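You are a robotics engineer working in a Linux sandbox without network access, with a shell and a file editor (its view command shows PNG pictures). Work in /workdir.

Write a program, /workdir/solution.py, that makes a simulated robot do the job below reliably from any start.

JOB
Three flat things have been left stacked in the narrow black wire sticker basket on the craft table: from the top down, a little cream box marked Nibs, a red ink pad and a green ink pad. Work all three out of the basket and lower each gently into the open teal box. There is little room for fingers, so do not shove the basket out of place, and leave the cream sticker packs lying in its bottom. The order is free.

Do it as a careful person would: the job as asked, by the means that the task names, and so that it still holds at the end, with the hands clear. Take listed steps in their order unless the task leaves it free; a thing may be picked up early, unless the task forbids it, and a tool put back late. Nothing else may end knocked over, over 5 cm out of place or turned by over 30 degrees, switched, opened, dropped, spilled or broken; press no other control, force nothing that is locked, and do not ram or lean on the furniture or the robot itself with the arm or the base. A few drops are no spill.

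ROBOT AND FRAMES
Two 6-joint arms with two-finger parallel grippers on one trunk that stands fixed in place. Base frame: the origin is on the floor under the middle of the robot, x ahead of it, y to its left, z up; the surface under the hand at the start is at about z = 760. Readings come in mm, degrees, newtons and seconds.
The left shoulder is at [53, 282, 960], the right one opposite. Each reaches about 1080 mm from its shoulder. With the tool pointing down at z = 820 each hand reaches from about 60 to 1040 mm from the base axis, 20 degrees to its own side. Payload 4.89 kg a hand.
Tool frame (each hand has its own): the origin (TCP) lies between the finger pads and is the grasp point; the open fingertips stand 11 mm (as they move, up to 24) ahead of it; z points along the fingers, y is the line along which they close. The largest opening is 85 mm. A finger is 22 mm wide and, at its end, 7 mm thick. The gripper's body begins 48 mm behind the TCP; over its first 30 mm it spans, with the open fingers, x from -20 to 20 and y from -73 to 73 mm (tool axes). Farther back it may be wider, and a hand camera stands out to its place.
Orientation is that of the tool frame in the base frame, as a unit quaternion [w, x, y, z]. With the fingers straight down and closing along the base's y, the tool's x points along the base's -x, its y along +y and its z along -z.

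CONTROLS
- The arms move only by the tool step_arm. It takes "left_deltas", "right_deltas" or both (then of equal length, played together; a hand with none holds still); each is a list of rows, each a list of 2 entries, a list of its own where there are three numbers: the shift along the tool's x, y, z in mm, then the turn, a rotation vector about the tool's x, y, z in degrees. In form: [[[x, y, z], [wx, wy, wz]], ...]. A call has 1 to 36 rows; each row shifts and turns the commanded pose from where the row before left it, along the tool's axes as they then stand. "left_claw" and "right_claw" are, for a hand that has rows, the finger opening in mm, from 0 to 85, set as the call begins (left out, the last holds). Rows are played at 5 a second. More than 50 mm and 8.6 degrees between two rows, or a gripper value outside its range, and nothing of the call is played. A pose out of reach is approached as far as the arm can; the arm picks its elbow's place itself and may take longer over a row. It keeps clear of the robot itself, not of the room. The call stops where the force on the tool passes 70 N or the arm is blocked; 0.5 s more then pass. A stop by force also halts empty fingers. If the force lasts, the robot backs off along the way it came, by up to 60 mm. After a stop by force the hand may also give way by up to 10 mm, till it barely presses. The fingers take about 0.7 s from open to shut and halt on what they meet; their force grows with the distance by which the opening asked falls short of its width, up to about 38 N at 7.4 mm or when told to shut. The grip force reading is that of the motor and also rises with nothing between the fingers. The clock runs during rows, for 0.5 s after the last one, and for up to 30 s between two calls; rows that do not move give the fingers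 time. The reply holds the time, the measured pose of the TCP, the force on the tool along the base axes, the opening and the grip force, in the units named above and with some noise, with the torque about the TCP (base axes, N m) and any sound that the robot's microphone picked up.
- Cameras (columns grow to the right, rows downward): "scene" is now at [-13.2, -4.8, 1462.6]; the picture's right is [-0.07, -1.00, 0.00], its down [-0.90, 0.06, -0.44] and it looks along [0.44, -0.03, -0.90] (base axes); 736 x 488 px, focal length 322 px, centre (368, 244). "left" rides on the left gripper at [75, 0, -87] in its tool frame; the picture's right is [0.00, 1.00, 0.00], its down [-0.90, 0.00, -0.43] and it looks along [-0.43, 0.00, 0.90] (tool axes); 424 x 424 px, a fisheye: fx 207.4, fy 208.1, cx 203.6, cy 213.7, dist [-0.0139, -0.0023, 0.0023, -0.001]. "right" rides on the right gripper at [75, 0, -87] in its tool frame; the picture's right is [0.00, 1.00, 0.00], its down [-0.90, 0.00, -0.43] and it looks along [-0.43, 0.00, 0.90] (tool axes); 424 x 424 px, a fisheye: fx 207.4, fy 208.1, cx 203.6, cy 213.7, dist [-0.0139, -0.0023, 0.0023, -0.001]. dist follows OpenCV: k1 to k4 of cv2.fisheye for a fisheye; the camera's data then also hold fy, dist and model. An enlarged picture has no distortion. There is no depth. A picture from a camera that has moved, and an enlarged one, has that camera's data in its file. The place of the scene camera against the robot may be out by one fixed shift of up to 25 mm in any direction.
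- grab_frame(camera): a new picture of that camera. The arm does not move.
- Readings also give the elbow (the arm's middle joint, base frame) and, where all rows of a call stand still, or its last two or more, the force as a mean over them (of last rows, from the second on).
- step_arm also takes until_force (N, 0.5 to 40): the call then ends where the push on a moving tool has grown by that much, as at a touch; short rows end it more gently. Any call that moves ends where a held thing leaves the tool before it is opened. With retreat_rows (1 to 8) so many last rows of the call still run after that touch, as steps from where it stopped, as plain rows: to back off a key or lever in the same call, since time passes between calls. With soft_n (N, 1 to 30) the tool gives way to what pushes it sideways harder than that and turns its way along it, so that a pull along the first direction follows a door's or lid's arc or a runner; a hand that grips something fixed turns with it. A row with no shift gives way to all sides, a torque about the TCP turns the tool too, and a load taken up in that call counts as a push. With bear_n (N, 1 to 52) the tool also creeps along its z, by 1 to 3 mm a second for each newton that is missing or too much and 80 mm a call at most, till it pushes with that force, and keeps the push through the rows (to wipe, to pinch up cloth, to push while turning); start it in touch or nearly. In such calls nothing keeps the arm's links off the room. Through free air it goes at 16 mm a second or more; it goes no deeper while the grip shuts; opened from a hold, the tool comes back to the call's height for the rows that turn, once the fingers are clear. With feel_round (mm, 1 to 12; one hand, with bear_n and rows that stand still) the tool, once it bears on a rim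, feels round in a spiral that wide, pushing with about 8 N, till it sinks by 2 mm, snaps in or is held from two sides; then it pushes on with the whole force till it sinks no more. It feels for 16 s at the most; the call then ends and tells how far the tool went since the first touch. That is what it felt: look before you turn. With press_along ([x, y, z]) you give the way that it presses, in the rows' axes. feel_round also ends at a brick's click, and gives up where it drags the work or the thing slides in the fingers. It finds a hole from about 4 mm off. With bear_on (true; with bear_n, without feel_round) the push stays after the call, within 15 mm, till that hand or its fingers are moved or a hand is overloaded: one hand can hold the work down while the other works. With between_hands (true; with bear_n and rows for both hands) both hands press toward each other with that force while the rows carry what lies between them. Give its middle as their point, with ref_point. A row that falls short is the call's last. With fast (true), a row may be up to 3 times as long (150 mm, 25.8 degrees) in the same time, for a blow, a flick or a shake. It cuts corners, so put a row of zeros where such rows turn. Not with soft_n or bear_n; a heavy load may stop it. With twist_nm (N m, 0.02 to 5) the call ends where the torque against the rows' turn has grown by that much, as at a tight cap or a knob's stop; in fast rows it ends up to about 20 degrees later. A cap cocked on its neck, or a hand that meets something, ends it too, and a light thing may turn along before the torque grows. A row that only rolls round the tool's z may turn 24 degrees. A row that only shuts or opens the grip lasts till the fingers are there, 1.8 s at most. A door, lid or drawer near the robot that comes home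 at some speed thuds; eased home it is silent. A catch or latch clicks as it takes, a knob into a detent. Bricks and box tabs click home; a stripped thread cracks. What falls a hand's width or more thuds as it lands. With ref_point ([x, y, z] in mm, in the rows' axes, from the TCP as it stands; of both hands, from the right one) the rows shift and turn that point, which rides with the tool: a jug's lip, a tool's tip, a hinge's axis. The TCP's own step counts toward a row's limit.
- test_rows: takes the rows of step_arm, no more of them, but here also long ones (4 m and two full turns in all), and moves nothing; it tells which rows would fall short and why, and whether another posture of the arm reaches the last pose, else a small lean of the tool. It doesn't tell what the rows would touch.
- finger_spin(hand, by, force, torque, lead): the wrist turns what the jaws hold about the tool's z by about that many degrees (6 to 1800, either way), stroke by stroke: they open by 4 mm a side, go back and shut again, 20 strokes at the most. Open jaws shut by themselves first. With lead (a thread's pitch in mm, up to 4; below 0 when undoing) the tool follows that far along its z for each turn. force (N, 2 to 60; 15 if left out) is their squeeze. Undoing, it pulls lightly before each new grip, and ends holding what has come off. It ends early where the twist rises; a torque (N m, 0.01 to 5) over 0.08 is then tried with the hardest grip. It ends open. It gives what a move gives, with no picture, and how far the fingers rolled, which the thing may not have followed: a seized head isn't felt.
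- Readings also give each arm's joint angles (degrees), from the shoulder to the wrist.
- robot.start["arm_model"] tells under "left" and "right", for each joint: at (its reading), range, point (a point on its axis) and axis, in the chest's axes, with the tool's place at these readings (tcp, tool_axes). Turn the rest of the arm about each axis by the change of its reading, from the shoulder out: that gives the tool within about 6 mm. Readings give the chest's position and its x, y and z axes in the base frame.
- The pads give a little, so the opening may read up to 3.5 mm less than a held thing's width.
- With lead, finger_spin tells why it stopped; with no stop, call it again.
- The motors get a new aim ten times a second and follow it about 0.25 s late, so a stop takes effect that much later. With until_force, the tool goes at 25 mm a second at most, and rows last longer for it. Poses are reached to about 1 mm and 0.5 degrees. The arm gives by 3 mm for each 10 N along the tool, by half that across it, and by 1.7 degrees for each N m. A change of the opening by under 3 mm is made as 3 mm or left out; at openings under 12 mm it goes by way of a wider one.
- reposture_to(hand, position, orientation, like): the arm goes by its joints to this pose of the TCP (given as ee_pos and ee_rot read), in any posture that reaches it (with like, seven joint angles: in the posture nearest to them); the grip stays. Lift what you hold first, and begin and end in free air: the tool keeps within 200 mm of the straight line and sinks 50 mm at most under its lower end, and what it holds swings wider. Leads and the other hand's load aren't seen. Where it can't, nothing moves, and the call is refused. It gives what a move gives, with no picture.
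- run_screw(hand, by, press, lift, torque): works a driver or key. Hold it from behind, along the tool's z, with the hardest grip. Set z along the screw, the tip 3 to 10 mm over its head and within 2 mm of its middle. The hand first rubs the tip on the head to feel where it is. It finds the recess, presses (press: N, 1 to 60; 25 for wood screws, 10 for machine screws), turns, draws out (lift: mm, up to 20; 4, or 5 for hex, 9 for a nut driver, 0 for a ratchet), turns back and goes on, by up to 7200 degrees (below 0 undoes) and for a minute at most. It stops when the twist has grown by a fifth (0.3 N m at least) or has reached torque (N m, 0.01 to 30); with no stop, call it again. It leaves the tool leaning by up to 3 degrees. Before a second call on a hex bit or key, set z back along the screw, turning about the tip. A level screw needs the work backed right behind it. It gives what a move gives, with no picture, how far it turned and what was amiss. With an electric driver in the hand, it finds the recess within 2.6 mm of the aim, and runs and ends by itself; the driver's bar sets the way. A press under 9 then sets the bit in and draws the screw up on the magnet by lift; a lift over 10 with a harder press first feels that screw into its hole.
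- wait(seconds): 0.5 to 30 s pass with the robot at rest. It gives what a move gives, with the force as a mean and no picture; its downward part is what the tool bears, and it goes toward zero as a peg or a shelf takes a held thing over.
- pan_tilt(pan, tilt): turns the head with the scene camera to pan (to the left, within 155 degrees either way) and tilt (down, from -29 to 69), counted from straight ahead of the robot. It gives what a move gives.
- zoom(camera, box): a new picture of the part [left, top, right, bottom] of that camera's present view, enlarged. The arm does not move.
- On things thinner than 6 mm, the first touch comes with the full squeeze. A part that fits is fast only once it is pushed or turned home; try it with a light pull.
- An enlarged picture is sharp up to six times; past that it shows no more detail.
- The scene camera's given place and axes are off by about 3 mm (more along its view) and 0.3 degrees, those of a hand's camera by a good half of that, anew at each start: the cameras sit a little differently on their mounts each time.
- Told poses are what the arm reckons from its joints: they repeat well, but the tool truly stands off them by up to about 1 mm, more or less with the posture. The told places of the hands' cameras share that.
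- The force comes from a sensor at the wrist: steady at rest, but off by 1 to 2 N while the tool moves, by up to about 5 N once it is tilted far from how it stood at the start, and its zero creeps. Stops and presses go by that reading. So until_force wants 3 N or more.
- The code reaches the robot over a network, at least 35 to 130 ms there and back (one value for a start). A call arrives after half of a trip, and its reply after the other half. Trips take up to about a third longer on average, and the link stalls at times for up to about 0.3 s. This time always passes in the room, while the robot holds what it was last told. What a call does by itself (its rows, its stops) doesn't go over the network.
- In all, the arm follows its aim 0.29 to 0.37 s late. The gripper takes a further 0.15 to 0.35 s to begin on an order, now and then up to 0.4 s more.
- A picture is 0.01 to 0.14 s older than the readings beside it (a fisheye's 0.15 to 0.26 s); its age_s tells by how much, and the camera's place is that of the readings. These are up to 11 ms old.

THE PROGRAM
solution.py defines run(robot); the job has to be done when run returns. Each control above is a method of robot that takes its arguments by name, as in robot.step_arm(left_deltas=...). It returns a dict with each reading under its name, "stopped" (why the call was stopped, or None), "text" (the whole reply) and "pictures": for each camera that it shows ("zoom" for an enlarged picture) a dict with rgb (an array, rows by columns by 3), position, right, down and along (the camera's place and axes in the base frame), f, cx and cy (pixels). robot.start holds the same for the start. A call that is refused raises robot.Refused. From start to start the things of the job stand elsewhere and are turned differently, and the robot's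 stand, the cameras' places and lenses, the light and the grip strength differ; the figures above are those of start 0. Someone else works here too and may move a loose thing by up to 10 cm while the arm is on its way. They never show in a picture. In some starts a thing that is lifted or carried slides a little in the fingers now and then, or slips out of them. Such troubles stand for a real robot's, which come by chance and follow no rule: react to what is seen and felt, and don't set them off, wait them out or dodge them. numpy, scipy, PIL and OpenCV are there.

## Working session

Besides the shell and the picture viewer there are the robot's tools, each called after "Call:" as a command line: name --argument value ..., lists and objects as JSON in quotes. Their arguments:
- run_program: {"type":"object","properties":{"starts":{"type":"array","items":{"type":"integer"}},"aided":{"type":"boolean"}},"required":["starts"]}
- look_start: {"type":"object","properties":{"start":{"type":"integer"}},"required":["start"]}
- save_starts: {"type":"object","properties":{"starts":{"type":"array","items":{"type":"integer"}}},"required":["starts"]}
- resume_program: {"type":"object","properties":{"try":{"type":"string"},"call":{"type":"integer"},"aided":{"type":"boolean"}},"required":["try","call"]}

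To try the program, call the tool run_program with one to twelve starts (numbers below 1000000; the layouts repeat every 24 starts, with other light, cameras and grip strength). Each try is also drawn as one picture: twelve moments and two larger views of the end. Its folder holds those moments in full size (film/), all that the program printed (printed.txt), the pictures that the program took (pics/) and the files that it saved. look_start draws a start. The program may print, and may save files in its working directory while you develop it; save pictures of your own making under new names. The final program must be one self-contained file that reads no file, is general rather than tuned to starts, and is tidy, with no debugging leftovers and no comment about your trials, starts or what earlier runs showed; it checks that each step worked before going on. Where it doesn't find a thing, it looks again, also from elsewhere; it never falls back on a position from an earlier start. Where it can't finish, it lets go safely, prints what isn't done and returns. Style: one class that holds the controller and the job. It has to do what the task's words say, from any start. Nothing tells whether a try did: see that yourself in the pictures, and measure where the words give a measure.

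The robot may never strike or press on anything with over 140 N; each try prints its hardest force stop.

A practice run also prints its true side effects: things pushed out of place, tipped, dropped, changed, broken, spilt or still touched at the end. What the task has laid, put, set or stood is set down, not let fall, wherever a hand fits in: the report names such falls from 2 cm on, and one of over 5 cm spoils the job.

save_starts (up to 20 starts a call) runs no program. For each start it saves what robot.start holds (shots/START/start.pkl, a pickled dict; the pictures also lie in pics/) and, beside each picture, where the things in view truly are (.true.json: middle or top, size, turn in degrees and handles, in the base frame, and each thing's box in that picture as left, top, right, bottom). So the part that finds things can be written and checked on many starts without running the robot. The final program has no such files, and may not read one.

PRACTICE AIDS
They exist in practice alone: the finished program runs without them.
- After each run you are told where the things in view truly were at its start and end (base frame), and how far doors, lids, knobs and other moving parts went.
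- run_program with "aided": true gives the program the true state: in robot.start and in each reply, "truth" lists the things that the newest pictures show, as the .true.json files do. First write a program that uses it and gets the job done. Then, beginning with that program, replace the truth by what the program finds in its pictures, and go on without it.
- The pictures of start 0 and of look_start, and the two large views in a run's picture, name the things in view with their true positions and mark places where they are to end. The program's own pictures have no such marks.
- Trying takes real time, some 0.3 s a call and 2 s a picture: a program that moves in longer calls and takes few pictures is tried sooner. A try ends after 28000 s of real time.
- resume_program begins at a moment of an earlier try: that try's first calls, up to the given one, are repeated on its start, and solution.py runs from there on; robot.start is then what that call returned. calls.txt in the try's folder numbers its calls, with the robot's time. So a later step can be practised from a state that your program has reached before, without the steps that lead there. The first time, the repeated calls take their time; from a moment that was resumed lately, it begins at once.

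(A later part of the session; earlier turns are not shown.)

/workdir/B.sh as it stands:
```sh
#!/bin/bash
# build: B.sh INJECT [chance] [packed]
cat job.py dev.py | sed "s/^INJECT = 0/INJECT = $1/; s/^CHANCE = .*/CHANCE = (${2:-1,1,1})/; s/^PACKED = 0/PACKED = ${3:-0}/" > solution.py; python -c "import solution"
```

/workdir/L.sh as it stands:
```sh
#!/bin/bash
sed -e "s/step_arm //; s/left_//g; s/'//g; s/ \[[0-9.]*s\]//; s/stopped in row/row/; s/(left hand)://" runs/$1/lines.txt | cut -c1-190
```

```bash
cd /workdir && ./L.sh 043_start96 | sed -n 50,80p; ls runs/043_start96 runs/043_start96/film; cat runs/043_start96/calls.txt | sed -n 45,75p | cut -c1-200
```

```text
  54.7 {deltas: 4, claw: 85.0} -> [448.2, -90.3, 930.1] F[-0.6, -0.5, -0.4] o84.8 g0.1  
   pic 12
   find_thing Nibs box = (B[ 449.7 -153.8  768.8] y-75.1 t0 up[-0.  0.  1.] print on the Nibs box) s0.94 T[449, -155, 772] y15 t0
   find_holder teal box = B[ 449.  -154.8  802. ] y87.0 t0 up[0. 0. 1.] T[449, -156, 800] y177 t0
  57.4 {deltas: 7, claw: 85.0} -> [422.4, 176.8, 928.6] F[0.1, -0.6, 0.2] o84.8 g0.0  
   pic 13
  58.7 {deltas: 3, claw: 85.0} -> [373.3, 111.6, 928.7] F[0.0, 0.1, 0.0] o84.8 g0.0  
   pic 14
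  60.2 {deltas: 4, claw: 85.0} -> [373.0, 241.1, 928.5] F[-0.5, -0.5, 0.1] o84.8 g0.1  
   pic 15
   find_thing red ink pad = (B[369.8 182.  812.4] y-0.2 t0 up[-0.  0.  1.] red ink pad) s0.86 T[370, 180, 814] y180 t0
   find_holder wire basket = B[375.4 176.6 796. ] y0.0 t0 up[0. 0. 1.] T[375, 175, 795] y90 t0
  61.8 {deltas: 2, claw: 20.0} -> [367.8, 181.6, 928.3] F[-0.2, 0.3, -0.2] o19.6 g0.0  
  62.9 {deltas: 2} -> [367.1, 181.5, 877.1] F[0.0, 0.1, 0.6] o19.6 g0.0  
  66.1 {deltas: 15, until_force: 3} -> [367.9, 181.5, 846.1] F[0.0, -0.1, 1.7] o19.6 g0.1 row 13  the force 
   touch red ink pad = 821.71 
   plan_grip red ink pad = (13.2 G[369.8 182.  821.3] y-0 z[-0. -0.  1.] w72.0 o82.0) 
  67.0 {deltas: 1} -> [367.9, 181.6, 884.1] F[-0.5, -0.3, -0.8] o19.6 g0.0  
  67.8 {deltas: 1} -> [369.4, 182.1, 884.1] F[-0.3, -0.1, -0.3] o19.6 g0.0  
  70.0 {deltas: 3, claw: 82.0} -> [369.4, 182.0, 884.2] F[0.0, -0.3, -0.4] o82.0 g0.0  
   pic 16
   fit red ink pad = (0.81 B[369.8 181.8 814.2] y-0.1 t0 up[-0.  0.  1.]) 
  73.3 {deltas: 13, until_force: 5} -> [369.9, 181.7, 822.1] F[-0.1, -0.6, 1.2] o82.0 g0.1  
  75.2 {deltas: 3, claw: 0.0} -> [369.4, 182.6, 821.8] F[0.0, 0.1, 0.2] o72.0 g25.3   rel[ 0.6  0.4 -7.8] tilt0
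   pick red ink pad = None 
   plan_rest red ink pad = G[ 448.8 -155.   792.2] y-75 z[0. 0. 1.] w72.0 o81.0 
  79.0 {deltas: 15} -> [444.6, -135.3, 873.1] F[0.2, 0.0, 0.2] o21.2 g0.2 row 15  the held  
  80.6 wait {seconds: 1} -> [444.8, -135.0, 873.1] F[-0.2, 0.1, 0.2] o0.0 g19.2  
  81.6 {deltas: 2} -> [444.6, -134.4, 929.8] F[0.2, -0.5, -0.5] o0.0 g19.3  
  84.3 {deltas: 10, claw: 85.0} -> [494.6, -135.5, 929.8] F[-0.2, -0.1, -0.1] o85.2 g0.1  
   pic 17
runs/043_start96:
calls.txt
film
film.png
finds.pkl
lines.txt
pics
pics.pkl
printed.txt
solution.py

runs/043_start96/film:
00_0s.png
01_10s.png
02_31s.png
03_43s.png
04_55s.png
05_73s.png
06_84s.png
07_103s.png
08_118s.png
09_134s.png
10_158s.png
11_169s.png
45 62.9 s step_arm
46 66.1 s step_arm
47 67.0 s step_arm
48 67.8 s step_arm
49 70.0 s step_arm
50 70.1 s grab_frame
51 73.3 s step_arm
52 75.2 s step_arm
53 79.0 s step_arm
54 80.6 s wait
55 81.6 s step_arm
56 84.3 s step_arm
57 84.3 s grab_frame
58 85.6 s step_arm
59 85.6 s grab_frame
60 87.0 s step_arm
61 87.1 s grab_frame
62 89.8 s step_arm
63 89.8 s grab_frame
64 91.0 s step_arm
65 91.1 s grab_frame
66 92.5 s step_arm
67 92.6 s grab_frame
68 95.3 s step_arm
69 96.3 s step_arm
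70 102.6 s step_arm
71 103.8 s step_arm
72 105.0 s step_arm
73 107.1 s step_arm
74 107.1 s grab_frame
75 112.2 s step_arm
```

View /workdir/runs/043_start96/film.png

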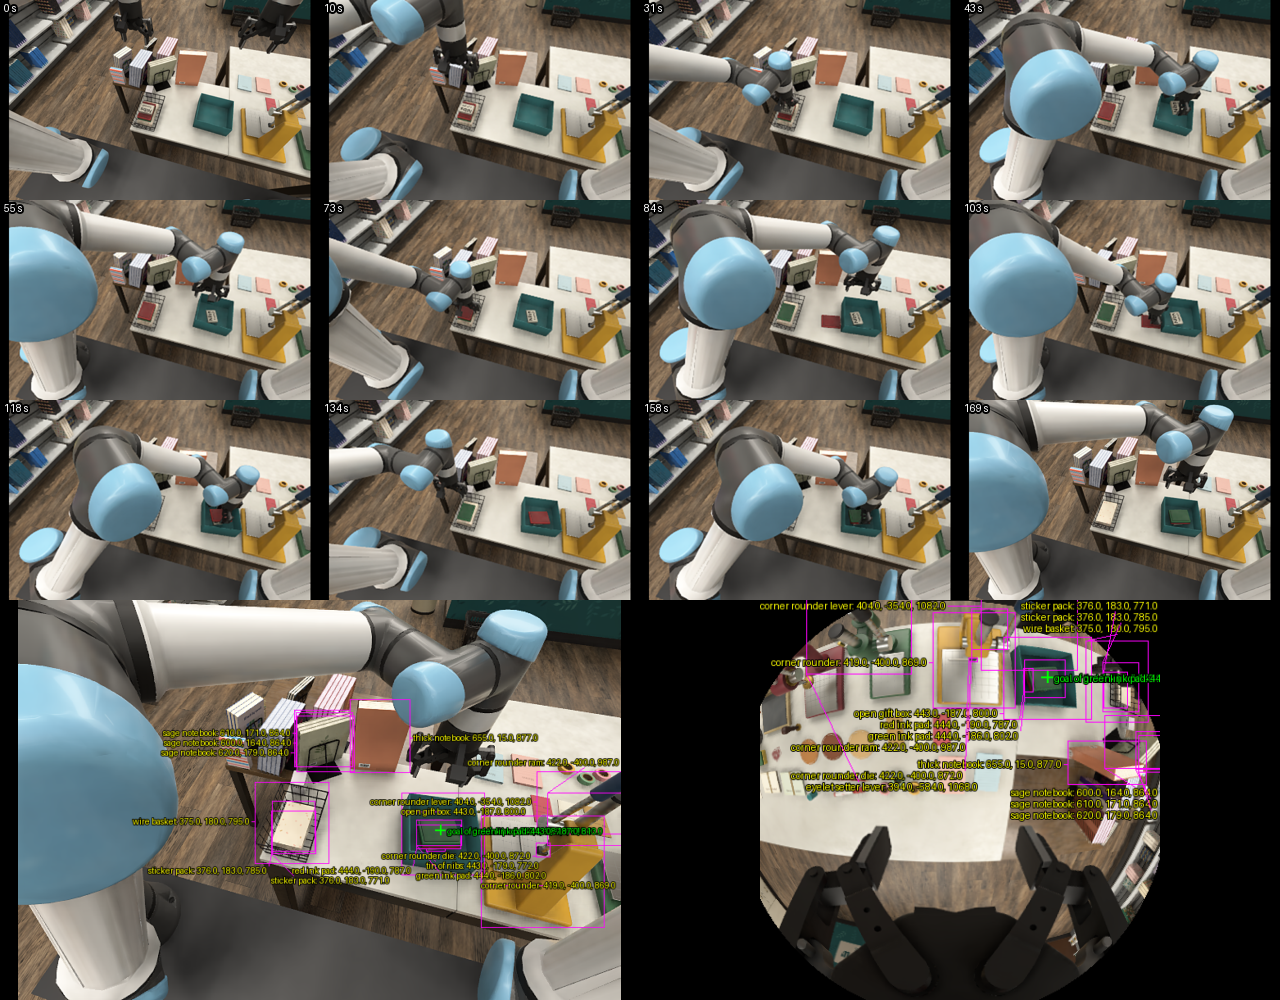

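```bash
cd /workdir && ./L.sh 043_start96 | sed -n 80,100p; cat dev.py | head -120
```

```text
   pic 17
  85.6 {deltas: 3, claw: 85.0} -> [444.3, -200.6, 929.3] F[0.1, 0.3, -0.2] o85.2 g0.1  
   pic 18
  87.0 {deltas: 4, claw: 85.0} -> [444.7, -70.3, 929.3] F[-0.3, -0.2, 0.0] o85.2 g0.0  
   pic 19
   find_thing red ink pad = (B[393.  -51.4 763.4] y100.7 t0 up[0. 0. 1.] red ink pad) s0.69 T[394, -53, 767] y100 t0
  89.8 {deltas: 1, claw: 85.0} -> [442.8, -51.8, 929.9] F[-0.6, -0.2, 0.2] o85.2 g0.0  
   pic 20
  91.0 {deltas: 3, claw: 85.0} -> [392.5, -116.6, 929.5] F[0.0, 0.0, -0.2] o85.2 g0.0  
   pic 21
  92.5 {deltas: 4, claw: 85.0} -> [392.9, 13.3, 929.9] F[-0.1, -0.1, -0.2] o85.2 g0.0  
   pic 22
   find_thing red ink pad = (B[392.9 -52.4 764.5] y100.5 t0 up[0. 0. 1.] red ink pad) s0.87 T[394, -53, 767] y100 t0
   find_holder teal box = B[ 443.  -188.5  802. ] y5.7 t0 up[0. 0. 1.] T[443, -187, 800] y-174 t0
  95.3 {deltas: 8, claw: 20.0} -> [393.0, -52.7, 930.0] F[-0.3, 0.2, 0.2] o20.0 g0.1  
  96.3 {deltas: 2} -> [392.8, -52.7, 878.3] F[-0.2, -0.2, 0.7] o20.0 g0.0  
 102.6 {deltas: 31, until_force: 3} -> [392.7, -52.8, 799.4] F[-1.2, 1.5, 5.0] o20.0 g0.1 row 28  the force 
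   touch red ink pad = 775.01 
   plan_grip red ink pad = (11.34 G[392.9 -52.4 775.8] y-79 z[0. 0. 1.] w72.0 o82.0) 
 103.8 {deltas: 3} -> [393.1, -51.9, 883.9] F[-0.5, 0.2, -0.4] o20.0 g0.0  
 105.0 {deltas: 3} -> [393.2, -52.1, 883.9] F[-0.1, -0.1, 0.1] o20.0 g0.0  


# ---- development logging
import pickle, time as _time
INJECT = 0
PACKED = 0
TN={NIBS:'tin of nibs',RED:'red ink pad',GREEN:'green ink pad',BOX:'open gift box',BASKET:'wire basket'}
class Spy:
    def __init__(s, robot):
        s.r = robot; s.start = robot.start; s.Refused = robot.Refused; s.lines = []; s.pics = []; s.T = {}; s.t = 0; s.carry = []; s.dz = 0; s.note(robot.start)
        s.rng = np.random.default_rng(sum(int(p['rgb'].sum()) for k, p in robot.start['pictures'].items() if k == 'scene') + INJECT); s.dropped = {}; s.finds = []; s.rep = robot.start
    def note(s, rep):
        s.now = {t['name']: t for t in rep.get('truth') or []}
        s.T.update(s.now)
    def truth(s, name):
        t = s.T.get(TN.get(name, TN[NIBS]))
        return f"T{[int(c) for c in t['centre']]} y{t['yaw']:.0f} t{t['tilt']}" + ('' if t['name'] in s.now else '?') if t else ''
    def shove(s, f, a):
        s.dropped[s.name] = s.dropped.get(s.name, 0) + 1
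        w = min(s.rep['left_opening'] + 3.2, 85); Z = [[0, 0, 0], [0, 0, 0]]
        sh = [s.rng.uniform(-30, 30), s.rng.choice([s.rng.uniform(8, 22), s.rng.uniform(-30, -18)]), 0]; yaw = s.rng.uniform(-8, 8)
        up = {NIBS: 10, RED: 27, GREEN: 41}[s.name]
        f(left_deltas=[[[0, 0, -up], [0, 0, 0]], [sh, [0, 0, 0]], [[0, 0, 0], [0, 0, yaw]]])
        f(left_deltas=[Z] * 3, left_claw=w)
        f(left_deltas=[[[0, 0, -30], [0, 0, 0]]] * 2)
        rep = dict(f(left_deltas=[Z] * 3, left_claw=0)); rep['stopped'] = 'injected'
        s.carry.append(f"SHOVE{np.round(sh[:2])}")
        return rep
    def inject(s, f, a):
        if INJECT >= 100: return s.shove(f, a)
        rows = a['left_deltas']; s.dropped[s.name] = s.dropped.get(s.name, 0) + 1
        far = [i for i, r in enumerate(rows) if np.linalg.norm(r[0]) > 21]
        k = s.rng.choice(far[:-1]) if far[:-1] and s.rng.random() < 0.85 else s.rng.integers(1, len(rows) - 1)
        u = s.rng.random(); row = np.array(rows[k])
        rep = f(left_deltas=rows[:k] + [(row * u).tolist()])
        if rep['stopped']: return rep
        p = np.round(rep['left_ee_pos']); w = min(rep['left_opening'] + 4, 85)
        f(left_deltas=[(row * s.rng.uniform(0, .5)).tolist()] * 2 + [[[0, 0, 0], [0, 0, 0]]], left_claw=w)
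        f(left_deltas=[[[0, 0, -30], [0, 0, 0]]] * 2)
        rep = dict(f(left_deltas=[[[0, 0, 0], [0, 0, 0]]] * 3, left_claw=0)); rep['stopped'] = 'injected'
        s.carry.append(f"INJ@{p[:2]}")
        return rep
    def __getattr__(s, k):
        f = getattr(s.r, k)
        def call(**a):
            if INJECT and k == 'step_arm' and s.__dict__.get('lifting') and len(a['left_deltas']) > 5 and s.dropped.get(s.name, 0) < CHANCE[THINGS.index(s.name)]: rep = s.inject(f, a)
            else: rep = f(**a)
            s.lifting = a.get('left_claw') == 0 or k == 'wait' and s.__dict__.get('lifting')
            s.note(rep)
            if 'left_ee_pos' in rep:
                s.t = rep['time_s']; s.rep = rep
                o = {x: (len(y) if x.endswith('deltas') else y) for x, y in a.items()}
                snd = [l for l in rep['text'].split('\n') if 'thud' in l or 'sound' in l]
                rel = ''
                if s.now:
                    p = np.array(rep['left_ee_pos']); t = s.now.get(TN.get(s.__dict__.get('name')))
                    if t and np.linalg.norm(np.array(t['centre']) - p) < 50 and rep['left_grip_force'] > 5:
                        dz = t['centre'][2] - p[2]; rel = f" rel{np.round(np.array(t['centre']) - p, 1)} tilt{t['tilt']}"
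                        if a.get('left_claw') == 0: s.carry.append(f"| {t['name'][0]}"); s.dz = dz
                        elif s.dz - dz > 1.8: s.carry.append(f"slide{s.dz - dz:.0f}@{p[2]:.0f}"); s.dz = dz
                if 'left the tool' in (rep['stopped'] or ''): s.carry.append(f"LEFT@{np.round(rep['left_ee_pos'])}")
                snd = ('THUD' if snd else '') + rel
                s.lines.append(f"{s.t:6.1f} {k} {o} -> {rep['left_ee_pos']} F{rep['left_wrist_force']} o{rep['left_opening']} g{rep['left_grip_force']} {(rep['stopped'] or '')[:40]} {snd or ''}")
            else:
                s.pics.append(dict(pic=list(rep['pictures'].values())[0], T=dict(s.T), now=list(s.now), t=s.t)); s.lines.append(f'   pic {len(s.pics)-1}')
            return rep
        return call
CHANCE = (1, 1, 1)
def show(x):
    if isinstance(x, Block): return f"B{x.centre.round(1)} y{Unpacker.heading(x.axes[:,0]):.1f} t{np.linalg.norm(Unpacker.slant(x.axes)):.0f} up{x.axes[2].round(2)}"
    if isinstance(x, Grip): return f"G{x.spot.round(1)} y{Unpacker.heading(x.frame[:,0]):.0f} z{x.frame[:,2].round(2)} w{x.width} o{x.opening}"
    if isinstance(x, (tuple, list)): return '(' + ' '.join(show(y) for y in x) + ')'
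    if isinstance(x, dict): return 'pic'
    if isinstance(x, (np.ndarray, float, np.floating)): return str(np.round(x, 2))
    return str(x)
def logged(name):
    f = getattr(Unpacker, name)
    def g(self, *a, **k):
        depth = self.__dict__.setdefault('_stack', []); depth.append(name); t0 = _time.process_time()
        if name == 'pick': self.robot.name = a[0]
        try: r = f(self, *a, **k)
        finally: depth.pop()
        if name == 'fit' and depth and depth[-1].startswith('find'): self._best = r[0]; return r
        if name == 'plan_grip' and depth: return r
        what = a[1] if name in ('fit', 'find_thing', 'find_holder') else a[0]; extra = ''
        if name.startswith('find'): extra = self.robot.truth(what)
        if name == 'find_thing':
            if r[0] is not None: extra = f"s{self.scorer(a[0], r[1], r[0], 1.5)(r[0]):.2f} " + extra
            self.robot.finds.append(dict(pics=[{q: v for q, v in p.items() if isinstance(q, str) and q not in SIZE} for p in a[0]], args=a[1:], table=self.table, seen={n: tuple(b) for n, b in self.seen.items()}, T=dict(self.robot.T), now=list(self.robot.now), got=r[0] and tuple(r[0])))
        self.robot.lines.append(f"   {name} {what} = {show(r)} {extra} [{_time.process_time()-t0:.2f}s]")
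        return r
    setattr(Unpacker, name, g)
for _n in ('fit', 'find_thing', 'find_holder', 'plan_grip', 'plan_rest', 'touch', 'nudge', 'draw', 'plan_shift', 'pick'):
    logged(_n)
def run(robot):
    spy = Spy(robot); job = Unpacker(spy)
    if PACKED:
        cal = job.calibrate
        def calibrate():
            cal(); job.look(job.seen[BOX].centre)
            for k, n in enumerate(THINGS[:PACKED]):
                t = spy.T.get(TN[n]); job.packed.append(n)
                job.seen[n] = Block(np.array(t['centre'], float) if t else job.at(job.seen[BOX].centre, 772 + 15 * k), job.turn((t['yaw'] if t else 0) + 90 * (k == 0)), np.array(SIZE[n], float))
        job.calibrate = calibrate
    try: job.run()
    finally:
        print('t', spy.t, *spy.carry)
        open('lines.txt', 'w').write('\n'.join(spy.lines)); pickle.dump(spy.pics, open('pics.pkl', 'wb')); pickle.dump(spy.finds, open('finds.pkl', 'wb'))
```

```bash
cd /workdir && ./B.sh 0 0,0,0 0 && echo built
```

```text
built
```

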